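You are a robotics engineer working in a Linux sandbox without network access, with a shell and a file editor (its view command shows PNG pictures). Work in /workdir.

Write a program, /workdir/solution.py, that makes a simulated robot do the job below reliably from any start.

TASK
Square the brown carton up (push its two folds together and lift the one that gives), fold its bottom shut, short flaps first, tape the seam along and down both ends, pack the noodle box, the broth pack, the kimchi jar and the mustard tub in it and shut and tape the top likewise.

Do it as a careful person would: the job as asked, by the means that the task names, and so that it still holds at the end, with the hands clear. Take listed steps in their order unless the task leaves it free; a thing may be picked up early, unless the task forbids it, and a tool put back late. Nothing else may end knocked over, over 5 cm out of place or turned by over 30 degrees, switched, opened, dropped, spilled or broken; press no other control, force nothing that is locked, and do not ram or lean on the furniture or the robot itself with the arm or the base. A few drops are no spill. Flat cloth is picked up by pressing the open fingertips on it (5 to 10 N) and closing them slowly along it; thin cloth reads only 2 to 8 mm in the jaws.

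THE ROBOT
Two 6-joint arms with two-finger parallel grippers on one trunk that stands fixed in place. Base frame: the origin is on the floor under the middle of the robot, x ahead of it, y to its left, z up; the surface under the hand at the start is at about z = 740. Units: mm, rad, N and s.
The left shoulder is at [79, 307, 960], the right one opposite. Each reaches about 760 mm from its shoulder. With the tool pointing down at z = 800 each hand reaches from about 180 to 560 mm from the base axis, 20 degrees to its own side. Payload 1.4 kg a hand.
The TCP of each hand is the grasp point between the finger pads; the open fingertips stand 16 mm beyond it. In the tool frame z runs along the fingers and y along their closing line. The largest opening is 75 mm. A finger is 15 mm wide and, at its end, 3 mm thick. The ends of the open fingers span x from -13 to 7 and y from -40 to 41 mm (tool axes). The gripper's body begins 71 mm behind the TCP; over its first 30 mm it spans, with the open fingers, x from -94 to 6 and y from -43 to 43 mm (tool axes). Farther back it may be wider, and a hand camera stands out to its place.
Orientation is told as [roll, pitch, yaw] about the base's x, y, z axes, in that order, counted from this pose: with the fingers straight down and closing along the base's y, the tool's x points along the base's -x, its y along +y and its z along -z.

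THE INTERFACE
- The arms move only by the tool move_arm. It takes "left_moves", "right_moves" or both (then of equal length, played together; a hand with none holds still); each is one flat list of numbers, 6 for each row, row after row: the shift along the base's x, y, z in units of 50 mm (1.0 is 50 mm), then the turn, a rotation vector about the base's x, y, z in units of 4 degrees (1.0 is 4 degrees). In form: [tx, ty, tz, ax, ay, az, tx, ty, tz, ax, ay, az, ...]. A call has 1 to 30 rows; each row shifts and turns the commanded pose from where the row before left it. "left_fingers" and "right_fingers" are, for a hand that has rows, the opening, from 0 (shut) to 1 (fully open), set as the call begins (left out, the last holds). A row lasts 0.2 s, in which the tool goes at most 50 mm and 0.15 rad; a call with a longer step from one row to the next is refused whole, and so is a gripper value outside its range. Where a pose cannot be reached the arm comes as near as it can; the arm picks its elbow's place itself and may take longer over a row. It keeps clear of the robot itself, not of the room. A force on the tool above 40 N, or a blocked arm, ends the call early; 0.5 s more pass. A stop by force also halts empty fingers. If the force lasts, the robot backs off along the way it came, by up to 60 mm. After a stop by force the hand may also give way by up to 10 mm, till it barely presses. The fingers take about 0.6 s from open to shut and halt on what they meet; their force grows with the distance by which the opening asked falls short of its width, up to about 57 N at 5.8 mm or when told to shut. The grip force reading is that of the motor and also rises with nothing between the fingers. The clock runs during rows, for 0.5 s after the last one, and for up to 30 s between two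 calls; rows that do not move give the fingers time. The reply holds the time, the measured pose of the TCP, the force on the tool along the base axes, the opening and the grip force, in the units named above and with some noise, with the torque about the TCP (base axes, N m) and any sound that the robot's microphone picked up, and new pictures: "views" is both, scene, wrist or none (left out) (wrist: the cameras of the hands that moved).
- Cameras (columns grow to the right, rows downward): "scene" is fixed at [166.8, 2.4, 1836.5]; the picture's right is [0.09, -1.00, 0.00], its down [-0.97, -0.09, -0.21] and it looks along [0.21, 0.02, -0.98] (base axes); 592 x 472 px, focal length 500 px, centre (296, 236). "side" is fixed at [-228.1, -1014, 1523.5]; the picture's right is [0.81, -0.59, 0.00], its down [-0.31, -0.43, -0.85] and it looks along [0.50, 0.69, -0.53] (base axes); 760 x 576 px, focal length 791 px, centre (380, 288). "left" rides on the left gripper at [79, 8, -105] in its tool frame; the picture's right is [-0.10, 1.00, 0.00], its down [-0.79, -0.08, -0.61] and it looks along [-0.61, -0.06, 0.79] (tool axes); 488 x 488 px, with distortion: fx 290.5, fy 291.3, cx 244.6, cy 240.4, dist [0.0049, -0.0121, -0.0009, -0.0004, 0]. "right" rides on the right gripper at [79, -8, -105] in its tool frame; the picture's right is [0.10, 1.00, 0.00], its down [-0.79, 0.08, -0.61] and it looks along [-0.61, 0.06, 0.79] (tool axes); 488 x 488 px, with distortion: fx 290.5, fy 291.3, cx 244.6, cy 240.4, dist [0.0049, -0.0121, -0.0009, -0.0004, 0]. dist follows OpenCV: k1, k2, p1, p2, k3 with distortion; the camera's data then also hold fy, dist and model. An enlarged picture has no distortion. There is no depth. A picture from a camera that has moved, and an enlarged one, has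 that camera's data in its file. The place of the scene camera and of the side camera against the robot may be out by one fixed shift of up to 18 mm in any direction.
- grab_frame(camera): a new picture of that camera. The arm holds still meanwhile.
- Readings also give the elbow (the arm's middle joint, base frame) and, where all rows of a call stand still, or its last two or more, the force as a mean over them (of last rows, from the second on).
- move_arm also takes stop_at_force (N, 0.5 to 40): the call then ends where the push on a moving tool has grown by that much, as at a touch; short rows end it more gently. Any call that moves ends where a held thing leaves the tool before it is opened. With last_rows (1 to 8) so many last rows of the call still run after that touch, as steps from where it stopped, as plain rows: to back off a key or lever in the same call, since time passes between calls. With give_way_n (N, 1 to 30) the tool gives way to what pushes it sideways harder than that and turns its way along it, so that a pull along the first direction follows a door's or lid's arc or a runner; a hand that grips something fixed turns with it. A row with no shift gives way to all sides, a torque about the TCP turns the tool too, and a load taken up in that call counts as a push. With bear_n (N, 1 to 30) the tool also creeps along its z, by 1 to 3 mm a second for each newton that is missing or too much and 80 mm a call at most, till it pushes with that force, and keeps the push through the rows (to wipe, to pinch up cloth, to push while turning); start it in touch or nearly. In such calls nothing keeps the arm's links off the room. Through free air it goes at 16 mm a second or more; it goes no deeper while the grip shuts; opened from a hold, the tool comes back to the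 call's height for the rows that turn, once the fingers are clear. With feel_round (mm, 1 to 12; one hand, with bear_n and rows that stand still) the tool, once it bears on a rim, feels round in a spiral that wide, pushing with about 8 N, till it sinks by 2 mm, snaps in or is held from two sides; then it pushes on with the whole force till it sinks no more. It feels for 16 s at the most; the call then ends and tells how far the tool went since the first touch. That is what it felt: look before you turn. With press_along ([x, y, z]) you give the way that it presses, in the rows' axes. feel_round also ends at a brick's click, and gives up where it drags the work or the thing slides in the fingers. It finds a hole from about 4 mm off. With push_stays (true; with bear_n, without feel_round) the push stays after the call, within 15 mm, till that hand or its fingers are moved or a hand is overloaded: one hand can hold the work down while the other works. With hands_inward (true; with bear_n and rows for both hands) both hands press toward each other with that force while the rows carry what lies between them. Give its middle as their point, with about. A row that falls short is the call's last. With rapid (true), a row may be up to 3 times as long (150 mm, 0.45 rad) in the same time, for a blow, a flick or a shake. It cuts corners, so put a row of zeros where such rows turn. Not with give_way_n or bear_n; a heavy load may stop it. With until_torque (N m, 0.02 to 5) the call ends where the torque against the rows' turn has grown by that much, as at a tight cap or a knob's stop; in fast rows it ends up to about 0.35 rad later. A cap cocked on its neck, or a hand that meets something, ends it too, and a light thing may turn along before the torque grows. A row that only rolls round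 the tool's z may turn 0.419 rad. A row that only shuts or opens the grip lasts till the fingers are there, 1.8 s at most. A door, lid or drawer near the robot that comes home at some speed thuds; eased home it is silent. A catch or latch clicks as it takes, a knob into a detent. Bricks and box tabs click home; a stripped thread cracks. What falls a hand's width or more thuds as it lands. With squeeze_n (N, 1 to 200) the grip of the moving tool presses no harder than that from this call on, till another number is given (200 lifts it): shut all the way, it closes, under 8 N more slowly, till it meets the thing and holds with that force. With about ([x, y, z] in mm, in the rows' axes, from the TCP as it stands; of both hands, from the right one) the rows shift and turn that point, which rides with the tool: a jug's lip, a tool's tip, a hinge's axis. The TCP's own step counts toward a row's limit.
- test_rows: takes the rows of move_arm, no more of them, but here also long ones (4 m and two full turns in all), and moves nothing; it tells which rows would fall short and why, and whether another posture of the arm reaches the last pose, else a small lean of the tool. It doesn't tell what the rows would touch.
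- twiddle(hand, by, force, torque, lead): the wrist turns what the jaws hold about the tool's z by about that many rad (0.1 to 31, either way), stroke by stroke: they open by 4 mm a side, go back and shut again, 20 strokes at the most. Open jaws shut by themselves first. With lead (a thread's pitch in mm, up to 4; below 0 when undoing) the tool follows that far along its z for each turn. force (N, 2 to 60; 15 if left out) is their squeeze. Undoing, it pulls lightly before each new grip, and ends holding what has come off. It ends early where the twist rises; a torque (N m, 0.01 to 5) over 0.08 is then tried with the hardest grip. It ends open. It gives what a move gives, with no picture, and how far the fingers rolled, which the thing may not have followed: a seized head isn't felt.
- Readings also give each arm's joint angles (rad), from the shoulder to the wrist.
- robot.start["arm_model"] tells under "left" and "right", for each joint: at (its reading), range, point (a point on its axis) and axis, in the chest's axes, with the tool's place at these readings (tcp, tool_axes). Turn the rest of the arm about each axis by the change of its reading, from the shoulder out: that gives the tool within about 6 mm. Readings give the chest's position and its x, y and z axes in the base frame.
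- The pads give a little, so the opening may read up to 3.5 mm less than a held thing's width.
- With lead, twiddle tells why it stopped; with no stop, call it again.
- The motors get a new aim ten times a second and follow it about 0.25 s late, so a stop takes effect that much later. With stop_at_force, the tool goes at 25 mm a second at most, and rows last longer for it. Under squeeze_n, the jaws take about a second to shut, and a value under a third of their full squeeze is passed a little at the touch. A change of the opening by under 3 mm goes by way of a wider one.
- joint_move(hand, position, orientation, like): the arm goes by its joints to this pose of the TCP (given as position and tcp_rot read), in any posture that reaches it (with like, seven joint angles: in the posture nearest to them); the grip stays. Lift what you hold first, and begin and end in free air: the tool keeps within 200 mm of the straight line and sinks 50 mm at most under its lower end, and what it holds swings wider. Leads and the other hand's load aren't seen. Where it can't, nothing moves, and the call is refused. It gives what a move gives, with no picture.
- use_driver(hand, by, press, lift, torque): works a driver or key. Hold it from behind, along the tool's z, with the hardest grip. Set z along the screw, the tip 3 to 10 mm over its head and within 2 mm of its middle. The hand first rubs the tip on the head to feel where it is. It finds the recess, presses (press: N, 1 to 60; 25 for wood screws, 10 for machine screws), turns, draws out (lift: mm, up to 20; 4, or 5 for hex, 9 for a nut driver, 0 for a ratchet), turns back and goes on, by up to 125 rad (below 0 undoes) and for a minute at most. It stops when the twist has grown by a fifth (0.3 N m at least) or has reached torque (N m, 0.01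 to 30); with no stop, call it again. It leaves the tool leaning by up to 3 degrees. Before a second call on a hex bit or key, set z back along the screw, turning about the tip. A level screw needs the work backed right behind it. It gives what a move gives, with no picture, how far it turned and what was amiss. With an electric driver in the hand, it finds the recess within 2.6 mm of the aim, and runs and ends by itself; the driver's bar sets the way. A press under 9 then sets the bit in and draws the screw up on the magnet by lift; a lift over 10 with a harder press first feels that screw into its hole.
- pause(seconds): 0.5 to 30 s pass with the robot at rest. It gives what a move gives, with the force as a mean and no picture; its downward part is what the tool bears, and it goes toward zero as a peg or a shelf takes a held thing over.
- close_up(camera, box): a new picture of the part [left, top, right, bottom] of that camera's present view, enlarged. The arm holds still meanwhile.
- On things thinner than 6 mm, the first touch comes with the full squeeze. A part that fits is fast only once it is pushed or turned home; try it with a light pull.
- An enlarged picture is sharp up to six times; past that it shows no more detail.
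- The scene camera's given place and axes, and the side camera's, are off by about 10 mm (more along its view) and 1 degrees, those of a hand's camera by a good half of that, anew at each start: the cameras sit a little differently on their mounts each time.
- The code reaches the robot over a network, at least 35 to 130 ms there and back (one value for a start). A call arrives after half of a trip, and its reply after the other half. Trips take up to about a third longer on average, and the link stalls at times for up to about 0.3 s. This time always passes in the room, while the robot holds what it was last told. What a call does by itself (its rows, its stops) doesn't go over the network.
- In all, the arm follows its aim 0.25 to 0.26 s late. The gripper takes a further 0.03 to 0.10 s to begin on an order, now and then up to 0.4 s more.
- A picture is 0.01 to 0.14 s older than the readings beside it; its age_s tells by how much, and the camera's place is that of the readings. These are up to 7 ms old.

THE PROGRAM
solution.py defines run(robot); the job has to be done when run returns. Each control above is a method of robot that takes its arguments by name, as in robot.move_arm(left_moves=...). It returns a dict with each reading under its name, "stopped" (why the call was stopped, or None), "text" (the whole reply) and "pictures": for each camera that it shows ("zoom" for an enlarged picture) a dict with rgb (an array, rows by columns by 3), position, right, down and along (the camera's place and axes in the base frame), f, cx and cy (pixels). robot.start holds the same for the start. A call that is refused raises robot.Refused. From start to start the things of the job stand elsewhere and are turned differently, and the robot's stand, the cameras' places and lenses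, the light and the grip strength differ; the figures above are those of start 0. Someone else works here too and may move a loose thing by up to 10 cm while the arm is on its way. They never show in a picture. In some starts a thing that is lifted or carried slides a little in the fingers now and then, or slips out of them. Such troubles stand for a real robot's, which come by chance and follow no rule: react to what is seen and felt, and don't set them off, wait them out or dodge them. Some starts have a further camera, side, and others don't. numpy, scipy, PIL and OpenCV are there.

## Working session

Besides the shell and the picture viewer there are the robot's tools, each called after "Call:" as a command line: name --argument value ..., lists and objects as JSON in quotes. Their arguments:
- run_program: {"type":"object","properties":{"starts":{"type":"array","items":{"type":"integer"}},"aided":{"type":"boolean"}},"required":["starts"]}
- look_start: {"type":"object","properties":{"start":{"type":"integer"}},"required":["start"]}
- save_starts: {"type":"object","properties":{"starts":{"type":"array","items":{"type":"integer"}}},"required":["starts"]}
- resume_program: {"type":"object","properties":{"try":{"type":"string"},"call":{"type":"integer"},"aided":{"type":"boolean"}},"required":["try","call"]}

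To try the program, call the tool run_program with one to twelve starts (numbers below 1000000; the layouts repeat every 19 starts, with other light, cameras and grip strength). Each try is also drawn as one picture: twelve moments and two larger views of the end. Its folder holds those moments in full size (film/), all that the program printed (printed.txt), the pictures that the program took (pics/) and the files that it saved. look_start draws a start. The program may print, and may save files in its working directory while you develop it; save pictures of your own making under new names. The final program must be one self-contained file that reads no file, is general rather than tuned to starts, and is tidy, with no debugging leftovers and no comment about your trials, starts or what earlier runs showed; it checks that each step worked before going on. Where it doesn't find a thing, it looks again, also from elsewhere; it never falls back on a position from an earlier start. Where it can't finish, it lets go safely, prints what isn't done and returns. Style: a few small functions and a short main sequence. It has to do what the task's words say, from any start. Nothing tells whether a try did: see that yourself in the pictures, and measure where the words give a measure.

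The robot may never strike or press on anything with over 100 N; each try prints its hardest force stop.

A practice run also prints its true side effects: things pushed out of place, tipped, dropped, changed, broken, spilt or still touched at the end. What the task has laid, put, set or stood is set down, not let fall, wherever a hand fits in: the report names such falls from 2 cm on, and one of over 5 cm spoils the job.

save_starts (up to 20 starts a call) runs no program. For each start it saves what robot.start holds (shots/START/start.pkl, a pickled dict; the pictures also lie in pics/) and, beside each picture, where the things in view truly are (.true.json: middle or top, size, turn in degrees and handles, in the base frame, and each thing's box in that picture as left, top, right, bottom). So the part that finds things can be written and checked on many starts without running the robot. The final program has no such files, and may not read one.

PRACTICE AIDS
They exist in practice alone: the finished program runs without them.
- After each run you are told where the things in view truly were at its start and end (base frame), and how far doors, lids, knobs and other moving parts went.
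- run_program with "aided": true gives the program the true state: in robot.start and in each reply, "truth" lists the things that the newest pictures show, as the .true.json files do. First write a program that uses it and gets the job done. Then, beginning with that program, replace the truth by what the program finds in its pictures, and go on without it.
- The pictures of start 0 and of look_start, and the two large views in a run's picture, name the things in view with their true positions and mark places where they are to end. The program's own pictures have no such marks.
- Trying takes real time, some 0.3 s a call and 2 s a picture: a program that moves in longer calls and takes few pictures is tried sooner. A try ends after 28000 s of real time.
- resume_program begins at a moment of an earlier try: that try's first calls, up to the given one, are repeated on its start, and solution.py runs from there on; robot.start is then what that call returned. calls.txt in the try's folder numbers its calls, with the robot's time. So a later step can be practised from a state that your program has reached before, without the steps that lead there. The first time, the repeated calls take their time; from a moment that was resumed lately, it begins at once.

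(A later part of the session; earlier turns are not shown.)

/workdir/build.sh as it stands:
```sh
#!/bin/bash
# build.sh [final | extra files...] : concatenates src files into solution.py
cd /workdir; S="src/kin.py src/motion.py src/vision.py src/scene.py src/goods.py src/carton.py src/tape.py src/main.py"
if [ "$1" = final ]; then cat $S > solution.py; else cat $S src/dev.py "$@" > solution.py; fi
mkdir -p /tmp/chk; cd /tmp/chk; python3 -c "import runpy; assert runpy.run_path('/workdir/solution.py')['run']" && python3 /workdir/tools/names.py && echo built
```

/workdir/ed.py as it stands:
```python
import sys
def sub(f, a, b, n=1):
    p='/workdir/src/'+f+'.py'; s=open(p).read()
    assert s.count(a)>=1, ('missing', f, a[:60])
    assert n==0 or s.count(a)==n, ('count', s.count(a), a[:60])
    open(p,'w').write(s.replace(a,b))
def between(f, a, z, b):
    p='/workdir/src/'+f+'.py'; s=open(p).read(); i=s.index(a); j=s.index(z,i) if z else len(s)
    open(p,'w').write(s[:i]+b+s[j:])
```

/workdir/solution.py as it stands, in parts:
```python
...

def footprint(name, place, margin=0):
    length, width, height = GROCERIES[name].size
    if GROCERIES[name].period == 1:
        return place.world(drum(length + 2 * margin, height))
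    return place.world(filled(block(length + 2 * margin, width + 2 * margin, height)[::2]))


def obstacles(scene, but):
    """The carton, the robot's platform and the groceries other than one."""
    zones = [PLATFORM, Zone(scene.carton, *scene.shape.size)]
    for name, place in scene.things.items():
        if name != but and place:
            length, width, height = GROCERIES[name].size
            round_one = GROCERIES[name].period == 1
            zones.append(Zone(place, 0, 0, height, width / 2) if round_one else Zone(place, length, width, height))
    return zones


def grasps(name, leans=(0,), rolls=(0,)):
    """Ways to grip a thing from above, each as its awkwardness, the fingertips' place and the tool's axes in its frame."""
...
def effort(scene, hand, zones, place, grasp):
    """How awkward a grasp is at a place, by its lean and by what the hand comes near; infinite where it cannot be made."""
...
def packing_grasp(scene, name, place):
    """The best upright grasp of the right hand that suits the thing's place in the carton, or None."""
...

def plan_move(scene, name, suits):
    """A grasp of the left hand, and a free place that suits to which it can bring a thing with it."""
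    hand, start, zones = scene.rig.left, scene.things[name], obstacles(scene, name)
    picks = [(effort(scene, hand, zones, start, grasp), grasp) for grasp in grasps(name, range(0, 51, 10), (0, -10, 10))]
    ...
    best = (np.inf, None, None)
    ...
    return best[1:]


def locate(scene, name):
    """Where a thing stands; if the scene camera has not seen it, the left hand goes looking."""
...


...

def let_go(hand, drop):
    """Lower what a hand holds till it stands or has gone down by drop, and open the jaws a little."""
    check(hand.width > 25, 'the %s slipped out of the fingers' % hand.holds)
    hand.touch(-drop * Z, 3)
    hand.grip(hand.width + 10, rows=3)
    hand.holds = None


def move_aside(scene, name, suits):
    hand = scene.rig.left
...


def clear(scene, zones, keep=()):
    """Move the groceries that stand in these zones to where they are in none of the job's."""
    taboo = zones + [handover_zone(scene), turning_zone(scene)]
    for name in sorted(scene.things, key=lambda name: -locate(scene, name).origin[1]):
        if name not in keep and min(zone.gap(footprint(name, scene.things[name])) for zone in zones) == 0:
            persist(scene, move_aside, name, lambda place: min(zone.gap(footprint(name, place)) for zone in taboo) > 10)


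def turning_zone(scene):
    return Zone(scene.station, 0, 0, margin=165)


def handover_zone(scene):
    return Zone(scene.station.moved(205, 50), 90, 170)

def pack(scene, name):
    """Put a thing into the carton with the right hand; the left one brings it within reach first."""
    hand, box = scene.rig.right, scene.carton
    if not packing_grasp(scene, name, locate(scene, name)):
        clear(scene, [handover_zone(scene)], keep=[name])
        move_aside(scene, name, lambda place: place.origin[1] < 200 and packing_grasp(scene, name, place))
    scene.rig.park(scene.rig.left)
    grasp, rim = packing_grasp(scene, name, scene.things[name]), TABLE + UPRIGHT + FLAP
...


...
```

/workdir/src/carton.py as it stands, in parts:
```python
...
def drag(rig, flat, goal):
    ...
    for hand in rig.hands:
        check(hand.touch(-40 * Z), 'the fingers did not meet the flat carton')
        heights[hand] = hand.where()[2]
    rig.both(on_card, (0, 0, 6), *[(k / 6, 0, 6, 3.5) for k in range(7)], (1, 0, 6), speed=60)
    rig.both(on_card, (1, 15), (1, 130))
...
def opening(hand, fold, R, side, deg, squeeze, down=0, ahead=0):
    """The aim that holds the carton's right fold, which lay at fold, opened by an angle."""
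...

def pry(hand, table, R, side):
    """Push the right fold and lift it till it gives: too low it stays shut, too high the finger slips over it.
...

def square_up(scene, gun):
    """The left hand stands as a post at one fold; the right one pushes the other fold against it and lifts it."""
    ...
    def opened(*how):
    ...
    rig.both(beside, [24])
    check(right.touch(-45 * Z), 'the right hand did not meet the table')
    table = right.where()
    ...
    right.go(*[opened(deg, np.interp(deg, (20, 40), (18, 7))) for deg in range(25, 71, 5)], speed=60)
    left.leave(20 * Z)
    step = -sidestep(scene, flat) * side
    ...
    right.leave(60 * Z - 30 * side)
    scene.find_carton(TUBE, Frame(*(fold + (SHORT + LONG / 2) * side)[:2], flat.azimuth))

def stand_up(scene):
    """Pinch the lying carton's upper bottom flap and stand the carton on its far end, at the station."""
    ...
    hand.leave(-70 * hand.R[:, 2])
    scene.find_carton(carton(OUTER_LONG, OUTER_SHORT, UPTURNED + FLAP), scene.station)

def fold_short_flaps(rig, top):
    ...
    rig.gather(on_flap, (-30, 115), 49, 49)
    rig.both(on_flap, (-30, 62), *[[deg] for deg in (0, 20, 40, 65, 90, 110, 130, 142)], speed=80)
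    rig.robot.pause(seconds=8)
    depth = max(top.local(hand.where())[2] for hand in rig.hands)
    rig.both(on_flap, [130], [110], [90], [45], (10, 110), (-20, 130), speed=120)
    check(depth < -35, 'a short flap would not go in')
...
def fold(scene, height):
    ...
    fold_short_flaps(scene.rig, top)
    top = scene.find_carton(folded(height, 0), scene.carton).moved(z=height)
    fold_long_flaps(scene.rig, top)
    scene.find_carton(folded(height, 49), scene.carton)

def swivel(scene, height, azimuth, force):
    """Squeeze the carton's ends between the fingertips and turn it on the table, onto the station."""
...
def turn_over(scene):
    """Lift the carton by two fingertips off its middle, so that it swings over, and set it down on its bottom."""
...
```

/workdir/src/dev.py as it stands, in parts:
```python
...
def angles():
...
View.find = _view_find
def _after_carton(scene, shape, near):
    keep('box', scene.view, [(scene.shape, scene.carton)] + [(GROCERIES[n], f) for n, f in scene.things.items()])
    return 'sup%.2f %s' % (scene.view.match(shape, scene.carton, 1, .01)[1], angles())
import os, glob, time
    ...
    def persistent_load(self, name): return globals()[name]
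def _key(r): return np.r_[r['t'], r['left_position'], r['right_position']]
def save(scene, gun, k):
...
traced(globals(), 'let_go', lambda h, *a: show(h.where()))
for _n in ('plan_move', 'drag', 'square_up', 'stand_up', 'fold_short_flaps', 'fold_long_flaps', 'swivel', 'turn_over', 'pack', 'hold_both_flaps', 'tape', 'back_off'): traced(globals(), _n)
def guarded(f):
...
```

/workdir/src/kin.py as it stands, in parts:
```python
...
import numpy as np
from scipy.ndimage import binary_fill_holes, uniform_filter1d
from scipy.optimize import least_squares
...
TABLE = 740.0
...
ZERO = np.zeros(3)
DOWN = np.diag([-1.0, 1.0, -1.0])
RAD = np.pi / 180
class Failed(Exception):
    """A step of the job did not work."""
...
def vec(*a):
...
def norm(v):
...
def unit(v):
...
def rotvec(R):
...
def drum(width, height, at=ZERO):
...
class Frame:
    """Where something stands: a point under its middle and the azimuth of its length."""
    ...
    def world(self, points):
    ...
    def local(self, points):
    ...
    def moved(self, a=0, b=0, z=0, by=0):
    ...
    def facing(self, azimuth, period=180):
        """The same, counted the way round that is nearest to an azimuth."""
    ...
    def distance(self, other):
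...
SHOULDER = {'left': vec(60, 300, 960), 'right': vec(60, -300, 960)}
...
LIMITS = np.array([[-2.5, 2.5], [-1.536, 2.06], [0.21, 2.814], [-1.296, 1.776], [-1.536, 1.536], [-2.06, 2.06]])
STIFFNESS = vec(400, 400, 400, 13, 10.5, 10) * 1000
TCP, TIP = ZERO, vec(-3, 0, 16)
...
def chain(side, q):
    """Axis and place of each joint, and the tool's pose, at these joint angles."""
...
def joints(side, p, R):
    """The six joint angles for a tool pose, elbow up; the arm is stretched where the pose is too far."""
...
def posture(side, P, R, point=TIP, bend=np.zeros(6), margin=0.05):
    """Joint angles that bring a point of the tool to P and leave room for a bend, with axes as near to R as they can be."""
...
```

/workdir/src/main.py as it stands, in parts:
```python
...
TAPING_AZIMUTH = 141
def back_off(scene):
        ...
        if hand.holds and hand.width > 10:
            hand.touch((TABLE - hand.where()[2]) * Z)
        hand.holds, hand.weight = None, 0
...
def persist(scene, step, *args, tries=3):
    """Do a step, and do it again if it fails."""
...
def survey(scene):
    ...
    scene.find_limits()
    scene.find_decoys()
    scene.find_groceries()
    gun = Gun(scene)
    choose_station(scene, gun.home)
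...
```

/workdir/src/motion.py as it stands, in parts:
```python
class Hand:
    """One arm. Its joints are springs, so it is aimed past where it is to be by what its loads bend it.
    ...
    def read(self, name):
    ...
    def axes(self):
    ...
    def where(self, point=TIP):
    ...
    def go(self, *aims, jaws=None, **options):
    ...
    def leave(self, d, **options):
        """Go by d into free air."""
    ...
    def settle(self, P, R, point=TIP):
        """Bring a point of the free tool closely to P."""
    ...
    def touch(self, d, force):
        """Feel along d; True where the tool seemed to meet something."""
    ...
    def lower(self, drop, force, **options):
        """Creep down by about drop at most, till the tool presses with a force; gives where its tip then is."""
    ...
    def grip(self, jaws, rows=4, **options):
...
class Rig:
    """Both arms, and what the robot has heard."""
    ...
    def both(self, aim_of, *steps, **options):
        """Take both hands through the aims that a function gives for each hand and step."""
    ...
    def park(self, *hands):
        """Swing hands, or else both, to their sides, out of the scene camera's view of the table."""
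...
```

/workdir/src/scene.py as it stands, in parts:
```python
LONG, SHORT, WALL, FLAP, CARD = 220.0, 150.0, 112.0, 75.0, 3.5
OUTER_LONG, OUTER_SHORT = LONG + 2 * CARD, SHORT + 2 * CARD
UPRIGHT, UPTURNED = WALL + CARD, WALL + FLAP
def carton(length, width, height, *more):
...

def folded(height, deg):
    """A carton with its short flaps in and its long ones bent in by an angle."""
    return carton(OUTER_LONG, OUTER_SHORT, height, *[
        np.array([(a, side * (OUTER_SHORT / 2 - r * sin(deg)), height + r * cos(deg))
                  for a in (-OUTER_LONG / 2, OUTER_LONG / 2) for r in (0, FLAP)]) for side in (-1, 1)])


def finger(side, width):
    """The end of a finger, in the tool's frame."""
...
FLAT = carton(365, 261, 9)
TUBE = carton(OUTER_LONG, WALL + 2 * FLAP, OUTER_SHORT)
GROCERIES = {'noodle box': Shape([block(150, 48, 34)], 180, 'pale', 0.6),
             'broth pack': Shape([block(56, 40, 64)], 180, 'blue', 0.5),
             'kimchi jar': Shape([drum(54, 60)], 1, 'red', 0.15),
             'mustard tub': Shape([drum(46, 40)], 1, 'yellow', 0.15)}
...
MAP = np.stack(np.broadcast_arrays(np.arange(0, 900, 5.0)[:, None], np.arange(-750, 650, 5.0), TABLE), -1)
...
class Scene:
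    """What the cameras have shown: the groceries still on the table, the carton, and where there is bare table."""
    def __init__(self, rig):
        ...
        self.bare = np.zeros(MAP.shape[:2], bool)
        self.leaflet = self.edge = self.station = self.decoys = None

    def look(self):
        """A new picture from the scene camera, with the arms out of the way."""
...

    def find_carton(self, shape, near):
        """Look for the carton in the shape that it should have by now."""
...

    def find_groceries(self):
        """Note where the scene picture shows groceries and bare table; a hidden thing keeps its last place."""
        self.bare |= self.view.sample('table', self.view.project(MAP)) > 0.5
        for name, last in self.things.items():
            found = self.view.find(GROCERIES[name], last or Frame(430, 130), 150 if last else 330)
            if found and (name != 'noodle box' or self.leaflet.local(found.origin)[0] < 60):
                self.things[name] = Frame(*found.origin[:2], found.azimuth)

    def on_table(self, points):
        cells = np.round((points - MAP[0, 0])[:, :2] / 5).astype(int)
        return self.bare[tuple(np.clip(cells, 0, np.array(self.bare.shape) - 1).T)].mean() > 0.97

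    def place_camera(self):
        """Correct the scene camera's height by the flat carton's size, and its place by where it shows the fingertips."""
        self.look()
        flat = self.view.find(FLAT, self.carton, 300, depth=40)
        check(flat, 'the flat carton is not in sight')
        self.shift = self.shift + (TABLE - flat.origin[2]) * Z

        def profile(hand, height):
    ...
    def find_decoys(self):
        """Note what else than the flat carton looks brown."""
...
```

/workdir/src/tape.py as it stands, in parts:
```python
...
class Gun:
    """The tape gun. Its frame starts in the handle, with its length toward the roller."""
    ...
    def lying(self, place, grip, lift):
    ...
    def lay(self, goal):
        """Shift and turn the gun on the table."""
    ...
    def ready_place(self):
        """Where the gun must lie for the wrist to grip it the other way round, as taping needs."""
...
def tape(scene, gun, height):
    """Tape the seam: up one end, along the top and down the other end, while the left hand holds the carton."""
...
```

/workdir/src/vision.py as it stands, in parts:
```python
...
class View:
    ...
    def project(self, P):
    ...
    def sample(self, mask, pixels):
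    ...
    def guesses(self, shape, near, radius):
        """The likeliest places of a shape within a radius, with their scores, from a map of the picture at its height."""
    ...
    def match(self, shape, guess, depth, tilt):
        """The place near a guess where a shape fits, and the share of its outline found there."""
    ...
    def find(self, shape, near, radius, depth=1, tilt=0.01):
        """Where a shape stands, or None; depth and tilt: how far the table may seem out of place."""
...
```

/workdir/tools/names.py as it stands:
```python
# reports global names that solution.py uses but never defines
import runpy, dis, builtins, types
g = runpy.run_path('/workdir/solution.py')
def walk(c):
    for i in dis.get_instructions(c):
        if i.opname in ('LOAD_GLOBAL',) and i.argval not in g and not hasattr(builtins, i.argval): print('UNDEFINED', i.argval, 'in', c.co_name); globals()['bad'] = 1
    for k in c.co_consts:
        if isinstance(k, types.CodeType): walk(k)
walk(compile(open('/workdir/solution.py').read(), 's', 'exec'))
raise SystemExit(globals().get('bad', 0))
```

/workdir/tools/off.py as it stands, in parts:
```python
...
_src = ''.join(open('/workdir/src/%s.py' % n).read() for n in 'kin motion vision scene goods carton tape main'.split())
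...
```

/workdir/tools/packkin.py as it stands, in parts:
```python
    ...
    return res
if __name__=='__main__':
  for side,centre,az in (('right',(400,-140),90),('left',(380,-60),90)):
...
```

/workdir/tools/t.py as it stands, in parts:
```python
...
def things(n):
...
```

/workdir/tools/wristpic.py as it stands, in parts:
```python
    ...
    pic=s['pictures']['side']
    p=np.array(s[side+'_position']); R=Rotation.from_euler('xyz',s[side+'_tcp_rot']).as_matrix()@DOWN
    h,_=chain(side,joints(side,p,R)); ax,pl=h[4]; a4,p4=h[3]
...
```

```bash
cd /workdir && python3 - <<'E'
from ed import *
between('carton', "def pry(hand, table, R, side):", "def square_up(", '''def pry(hand, post, table, R, side):
    """Push the right fold toward the post and lift it till it gives; gives where it lay.
    Pushed too low, the carton rises shut; too high, the finger slips over the fold."""
    def advance(*angles, speed=40):
        hand.go(*[opening(hand, fold, R, side, deg, np.interp(deg, (20, 40), (22, 7))) for deg in angles], speed=speed)
        return (hand.where() - fold) @ side

    height, step, last = 9.0, 2.2, 0
    for _ in range(6):
        hand.settle(table + height * Z, R)
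        while (post - hand.where()) @ side > 392:
            hand.touch(((post - hand.where()) @ side - 345) * side, 3)
        fold = hand.where()
        held = (post - fold) @ side > 355 and advance(2) < 32 and advance(4, 7, 12, 20, speed=20) < 50
        if held and advance(25, 30, 35, 40, 45) > 46:
            return fold
        table = table + ((post - table) @ side - 402) * side
        if held:
            advance(35, 25, 15, 8, 2)
        else:
            hand.go(hand.pose(hand.where() + 20 * Z, R), hand.pose(table + 45 * Z, R), speed=100)
        way = 1 if held else -1
        step /= 2 if way == -last else 1
        height, last = height + way * step, way
    raise Failed('neither fold would give')


''')
between('carton', "    check(right.touch(-45 * Z), 'the right hand did not meet the table')", "    left.leave(20 * Z)", '''    table = right.lower(40, 5)
    right.leave(20 * Z)
    left.lower(40, 5)
    post = left.lower(15, 15, push_stays=True)
    check(max(table[2], post[2]) < TABLE + 14, 'the fingers did not meet the table')
    fold = pry(right, post, table, axes[right], side)
    right.go(*[opened(deg, 7) for deg in range(50, 71, 5)], speed=60)
''')
sub('carton', "    scene.find_carton(TUBE, Frame(*(fold + (SHORT + LONG / 2) * side)[:2], flat.azimuth))", "    scene.find_carton(TUBE, Frame(*(fold + (SHORT + LONG / 2) * side)[:2], flat.azimuth), FLAT)")
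sub('carton', """        check(hand.touch(-40 * Z), 'the fingers did not meet the flat carton')
        heights[hand] = hand.where()[2]
""", """        heights[hand] = hand.lower(30, 3)[2] + 1
        hand.leave(12 * Z)
    rig.both(on_card, (0, 0), speed=60)
""") 
sub('carton', "    rig.both(on_card, (0, 0), speed=60)\n    rig.both(on_card, (0, 0, 6),", "    rig.both(on_card, (0, 0), (0, 0, 6),")
sub('carton', "for deg in (0, 20, 40, 65, 90, 110, 130, 142)]", "for deg in (0, 20, 40, 65, 90, 110, 130, 145, 156)]")
sub('carton', "rig.both(on_flap, [130], [110]", "rig.both(on_flap, [145], [130], [110]")
sub('carton', "    scene.find_carton(folded(height, 49), scene.carton)", "    scene.find_carton(folded(height, 49, 49), scene.carton, folded(height, 0, 49), folded(height, 49, 0), folded(height, 0, 0))")
sub('carton', "folded(height, 0), scene", "folded(height, 0, 0), scene")
sub('carton', "    scene.find_carton(carton(OUTER_LONG, OUTER_SHORT, UPTURNED + FLAP), scene.station)", "    scene.find_carton(carton(OUTER_LONG, OUTER_SHORT, UPTURNED + FLAP), scene.station, TUBE)")
sub('scene', '''def folded(height, deg):
    """A carton with its short flaps in and its long ones bent in by an angle."""''', '''def folded(height, *angles):
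    """A carton with its short flaps in and its far and near long flap bent in by these angles."""''')
sub('scene', "for side in (-1, 1)])\n\n\ndef finger", "for side, deg in zip((-1, 1), angles)])\n\n\ndef finger")
between('scene', "    def find_carton(self, shape, near):", "    def find_groceries(", '''    def match_carton(self, shape, near):
        """Where the scene picture shows the carton if it has this shape, and how well that fits."""
        matches = [self.view.match(shape, near, 1, 0.01)]
        if matches[0][1] < 0.7:
            matches += [self.view.match(shape, guess.facing(near.azimuth), 1, 0.01) for guess, _ in self.view.guesses(shape, near.origin, 160)]
        found, support = max(matches, key=lambda match: match[1])
        return Frame(*found.origin[:2], found.azimuth), support

    def find_carton(self, shape, near, *others):
        """Look for the carton in the shape that it should have by now, rather than in others."""
        for _ in range(2):
            self.look()
            found, support = self.match_carton(shape, near)
            if support > max([0.4] + [self.match_carton(other, near)[1] - 0.03 for other in others]):
                self.carton, self.shape = found, shape
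                self.find_groceries()
                return found
        raise Failed('the carton is not in the shape it should have')

''')
between('scene', "    def find_groceries(self):", "    def place_camera(", '''    def find_groceries(self):
        """Note where the scene picture shows groceries and bare table; a hidden thing keeps its last place."""
        self.bare |= self.view.sample('table', self.view.project(MAP)) > 0.5
        for name, last in self.things.items():
            found = self.view.find(GROCERIES[name], last or Frame(430, 130), 150 if last else 330)
            if found and (name != 'noodle box' or self.leaflet.local(found.origin)[0] < 60):
                self.things[name] = Frame(*found.origin[:2], found.azimuth)
                self.mark_bare(GROCERIES[name], self.things[name])
        self.room = 5 * distance_transform_edt(self.bare)

    def mark_bare(self, shape, place):
        self.bare |= np.all(abs(place.local(MAP))[..., :2] < shape.size[:2] / 2 + 6, -1)

    def room_at(self, points):
        """How far these points are from the table's edge and from things that are no part of the job."""
        cells = np.round((points - MAP[0, 0])[:, :2] / 5).astype(int)
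        return self.room[tuple(np.clip(cells, 0, np.array(self.bare.shape) - 1).T)].min()

''')
sub('scene', "self.station = self.decoys = None", "self.station = self.decoys = self.room = None")
sub('kin', "binary_fill_holes, ", "binary_fill_holes, distance_transform_edt, ")
sub('main', "    scene.find_decoys()\n", "    scene.find_decoys()\n    scene.mark_bare(FLAT, scene.carton)\n")
between('goods', "def footprint(", "def obstacles(", '''def footprint(name, place):
    length, width, _ = GROCERIES[name].size
    if GROCERIES[name].period == 1:
        return place.world(np.vstack([drum(length * k / 2, 0)[::2] for k in range(3)]))
    return place.world(np.array([(a, b, 0) for a in np.linspace(-0.5, 0.5, 11) * length for b in np.linspace(-0.5, 0.5, 4) * width]))


''')
between('goods', "def plan_move(", "def locate(", '''def plan_move(scene, name, drawback):
    """A grasp of the left hand, and the best free place to which it can bring a thing with it."""
    hand, start, zones = scene.rig.left, scene.things[name], obstacles(scene, name)
    picks = [(effort(scene, hand, zones, start, grasp), grasp) for grasp in grasps(name, range(0, 51, 10), (0, -10, 10))]
    picks = sorted((pick for pick in picks if pick[0] < np.inf), key=lambda pick: pick[0])[:12]
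    check(picks, 'the %s cannot be gripped where it stands' % name)
    best = (np.inf, None, None)
    spots = sorted(product(range(200, 640, 12), range(-60, 420, 12)), key=lambda spot: start.distance(Frame(*spot)))
    for spot, by in product(spots, sorted(range(-90, 91, 15), key=abs)):
        place = Frame(*spot, start.azimuth + by)
        way = start.distance(place) / 60 + abs(by) / 60 + max(norm(place.origin[:2] - SHOULDER['left'][:2]) - 440, 0) / 20
        if way + picks[0][0] >= best[0]:
            continue
        points = footprint(name, place)
        room = min(scene.room_at(points), min(zone.gap(points) for zone in zones) - 6)
        way += drawback(place) + max(24 - room, 0) / 2 if room > 9 else np.inf
        for cost, grasp in picks:
            if way + cost < best[0]:
                cost += way + effort(scene, hand, zones, place, grasp) - grasp[0]
                best = min(best, (cost, grasp, place), key=lambda plan: plan[0])
    check(best[1], 'there is no room for the %s' % name)
    return best[1:]


''')
between('goods', "def let_go(hand, drop):", "def move_aside(", '''def let_go(hand, drop):
    """Lower what a hand holds till it stands, which it should within a drop, and open the jaws a little."""
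    check(hand.width > 25, 'the %s slipped out of the fingers' % hand.holds)
    hand.lower(drop, 2)
    hand.grip(hand.width + 10, rows=3)
    hand.holds = None


''')
sub('goods', "def move_aside(scene, name, suits):", "def move_aside(scene, name, drawback):")
sub('goods', "plan_move(scene, name, suits)\n", "plan_move(scene, name, drawback)\n")
between('goods', "def clear(scene, zones, keep=()):", "def turning_zone(", '''def clear(scene, zones, keep=()):
    """Move the groceries that stand in these zones, if possible to where they will not be in the way again."""
    def gap(name, place, zones):
        return min(zone.gap(footprint(name, place)) for zone in zones)

    def drawback(place):
        return np.inf if gap(name, place, zones + [turning_zone(scene)]) < 10 else 4 * (gap(name, place, [handover_zone(scene)]) < 10)

    for name in sorted(scene.things, key=lambda name: -locate(scene, name).origin[1]):
        if name not in keep and gap(name, scene.things[name], zones) == 0:
            persist(scene, move_aside, name, drawback)


''')
between('goods', "    if not packing_grasp(scene, name, locate(scene, name)):", "    scene.rig.park(scene.rig.left)", '''    def drawback(place):
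        return 0 if place.origin[1] < 200 and packing_grasp(scene, name, place) else np.inf

    if not packing_grasp(scene, name, locate(scene, name)):
        try:
            plan_move(scene, name, drawback)
        except Failed:
            clear(scene, [handover_zone(scene)], keep=[name])
        move_aside(scene, name, drawback)
''')
sub('goods', "    hand, box = scene.rig.right, scene.carton\n", "    hand, box = scene.rig.right, scene.carton\n\n")
sub('main', "hand.touch((TABLE - hand.where()[2]) * Z)", "hand.touch((TABLE - hand.where()[2]) * Z, 6)")
sub('dev', "def _after_carton(scene, shape, near):", "def _after_carton(scene, shape, near, *others):")
sub('dev', "return 'sup%.2f %s' % (scene.view.match(shape, scene.carton, 1, .01)[1], angles())", "return 'sup%.2f %s %s' % (scene.view.match(shape, scene.carton, 1, .01)[1], ' '.join('%.2f' % scene.match_carton(o, near)[1] for o in others), angles())")
sub('dev', "for _n in ('plan_move',", "for _n in ('pry', 'plan_move',")
E
./build.sh exp/steps.py
cat > tools/dry.py <<'E'
# dry run: how far pose() has to leave the wanted orientation, over stations
exec(open('/workdir/tools/off.py').read())
import traceback, collections
WORST = collections.OrderedDict()
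class Robot:
    Refused = KeyError
    def __init__(s):
        s.pose = {side: chain(side, vec(sg * 1.1, -0.25, 1.65, 1.35, 0, 0))[1] for side, sg in (('left', 1), ('right', -1))}
        s.start = s.reply()
    def reply(s):
        d = {'text': 'heard: rip rip snap', 'stopped': None, 't': 0}
        for side, (p, R) in s.pose.items():
            d[side + '_position'] = p; d[side + '_tcp_rot'] = Rotation.from_matrix(R @ DOWN.T).as_euler('xyz'); d[side + '_grip_width'] = 22
        return d
    def move_arm(s, **k):
        for side in s.pose:
            p, R = s.pose[side]
            for r in np.reshape(k.get(side + '_moves', []), (-1, 6)):
                p, R = p + 50 * r[:3], cv2.Rodrigues(r[3:] * 4 * RAD)[0] @ R
            s.pose[side] = p, R
        return s.reply()
    def pause(s, **k): return s.reply()
_pose = Hand.pose
def pose(self, P, R, push=ZERO, point=TIP):
    out = _pose(self, P, R, push, point)
    st = [f for f in traceback.extract_stack() if f.filename == 'sol']
    if st[-1].name in ('sync',): return out
    q = posture(self.side, P, R, point); hinges, (p, Q) = chain(self.side, q)
    forces = [(P, push), (p + Q @ self.centre, self.weight * Z)]
    bend = vec(*[sum(axis @ np.cross(at - place, f) for at, f in forces) for axis, place in hinges]) / STIFFNESS
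    q0 = joints(self.side, P - R @ point, R) + bend
    p, Q = chain(self.side, posture(self.side, P, R, point, bend))[1]
    a, e = norm(rotvec(Q @ R.T)) / RAD, norm(p + Q @ point - P)
    key = next(f for f in st[::-1] if f.name in TOPS); key = '%s:%d %s' % (key.name, key.lineno - FIRST[key.name], self.side[0])
    j = int(np.argmin(np.minimum(q0 - LIMITS[:, 0], LIMITS[:, 1] - q0)))
    if a > WORST.get(key, (LIM,))[0]: WORST[key] = (a, e, j + 1)
    return out
Hand.pose = pose
LIM = 4
TOPS = 'stand_up fold_short_flaps fold_long_flaps swivel turn_over take put_down hold_both_flaps change_hold line_up up_first_end onto_top along_top down_last_end cut tape square_up pry drag pack'.split()
FIRST = {}
for i, l in enumerate(_src.split('\n')):
    m = re.match(r'\s*def (\w+)', l)
    if m: FIRST[m[1]] = i + 1
def check(c, m): pass
def clear(*a, **k): pass
Hand.bear = lambda s, P, R, push, point=TIP, tries=6: (s.go(s.pose(P, R, push, point)), P + 12 * unit(push))[1]
def find_carton(self, shape, near, *o):
    self.rig.park(); self.carton, self.shape = near.moved(*ERR), shape; return self.carton
Scene.find_carton = find_carton
def trial(x, y, err=(0, 0, 0, 0), steps='stand fold swivel tape back turn fold2 swivel2 tape2'):
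    global ERR; ERR = err; WORST.clear()
    sc = Scene(Rig(Robot())); sc.station = Frame(x, y, 90); sc.carton = sc.station.moved(*err)
    gun = Gun.__new__(Gun); gun.scene, gun.hand = sc, sc.rig.right; gun.roller = gun.WORK[1].T @ (gun.ROLLER - gun.WORK[0])
    gun.home = Frame(x - 30, y - 340); gun.place = gun.ready_place()
    def seize(grip):
        gun.hand.go(gun.lying(gun.place, grip, 0)); gun.hand.weight, gun.hand.centre = 3.8, grip[1].T @ (gun.WEIGHT_AT - grip[0])
    gun.seize = seize
    todo = dict(stand=lambda: stand_up(sc), fold=lambda: fold(sc, UPTURNED), swivel=lambda: swivel(sc, UPTURNED, TAPING_AZIMUTH, 4), tape=lambda: tape(sc, gun, UPTURNED),
                back=lambda: swivel(sc, UPTURNED, 92, 4), turn=lambda: turn_over(sc), fold2=lambda: fold(sc, UPRIGHT), swivel2=lambda: swivel(sc, UPRIGHT, TAPING_AZIMUTH, 8), tape2=lambda: tape(sc, gun, UPRIGHT))
    out = []
    for s in steps.split():
        WORST.clear(); todo[s]()
        if WORST: out.append('  %-7s ' % s + '; '.join('%s %.0f°%s J%d' % (k, a, ' %.0fmm' % e if e > 2 else '', j) for k, (a, e, j) in WORST.items()))
    print((x, y, err)); print('\n'.join(out))
if __name__ == '__main__':
    for x, y in ((370, -190), (400, -170), (430, -147), (400, -100)): trial(x, y)
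E
time python3 tools/dry.py
```

```text
built
(370, -190, (0, 0, 0, 0))
  fold    fold_short_flaps:9 r 10° J6; fold_short_flaps:10 r 6° J6; fold_short_flaps:13 r 12° J4
  tape    take:6 r 11° J4; down_last_end:5 r 9° J4; put_down:1 r 12° J4
  fold2   fold_short_flaps:9 r 9° J6; fold_short_flaps:10 r 6° J6; fold_short_flaps:13 r 7° J6
  tape2   take:6 r 11° J4; along_top:2 r 4° J3; down_last_end:5 r 15° J4; put_down:1 r 12° J4
(400, -170, (0, 0, 0, 0))
  fold    fold_short_flaps:9 r 6° J4; fold_short_flaps:13 r 9° J4
  tape    down_last_end:5 r 8° J4; put_down:1 r 5° J4
  fold2   fold_short_flaps:9 r 5° J6
  tape2   down_last_end:5 r 14° J4; put_down:1 r 5° J4
(430, -147, (0, 0, 0, 0))
  fold    fold_short_flaps:13 r 6° J4; fold_long_flaps:12 l 5° J3
  tape    down_last_end:5 r 7° J4
  tape2   down_last_end:4 r 4° J4; down_last_end:5 r 12° J4
(400, -100, (0, 0, 0, 0))
  tape    down_last_end:5 r 5° J4
  tape2   down_last_end:5 r 10° J4; cut:6 r 5° J4
real	0m7.692s
user	0m7.828s
sys	0m0.060s
```

```bash
cd /workdir; wc -l src/*.py; ls; cat build.sh; cat exp/steps.py
```

```text
  238 src/carton.py
  171 src/dev.py
  195 src/goods.py
  183 src/kin.py
   68 src/main.py
  177 src/motion.py
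  163 src/scene.py
  202 src/tape.py
  142 src/vision.py
 1539 total
build.sh
ed.py
exp
last.sh
lg.sh
mv.sh
old
pics
pv.sh
runs
shots
solution.py
src
start0
states
sum.sh
tools
view
#!/bin/bash
# build.sh [final | extra files...] : concatenates src files into solution.py
cd /workdir; S="src/kin.py src/motion.py src/vision.py src/scene.py src/goods.py src/carton.py src/tape.py src/main.py"
if [ "$1" = final ]; then cat $S > solution.py; else cat $S src/dev.py "$@" > solution.py; fi
mkdir -p /tmp/chk; cd /tmp/chk; python3 -c "import runpy; assert runpy.run_path('/workdir/solution.py')['run']" && python3 /workdir/tools/names.py && echo built
STEPS = [
    lambda s, g: persist(s, square_up, g.home),                      # 0
    lambda s, g: stand_up(s),                               # 1
    lambda s, g: fold(s, UPTURNED),                         # 2
    lambda s, g: persist(s, swivel, UPTURNED, TAPING_AZIMUTH, 4),    # 3
    lambda s, g: tape(s, g, UPTURNED),                      # 4
    lambda s, g: persist(s, swivel, UPTURNED, 92, 4),                # 5
    lambda s, g: turn_over(s),                              # 6
    lambda s, g: persist(s, pack, 'noodle box'),                     # 7
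    lambda s, g: persist(s, pack, 'broth pack'),                     # 8
    lambda s, g: persist(s, pack, 'kimchi jar'),                     # 9
    lambda s, g: persist(s, pack, 'mustard tub'),                    # 10
    lambda s, g: (s.find_carton(s.shape, s.carton), fold(s, UPRIGHT)),   # 11
    lambda s, g: persist(s, swivel, UPRIGHT, TAPING_AZIMUTH, 8),     # 12
    lambda s, g: tape(s, g, UPRIGHT),                       # 13
    lambda s, g: (g.lay(g.home), s.rig.park()),             # 14
]
run = stepper(STEPS)
```

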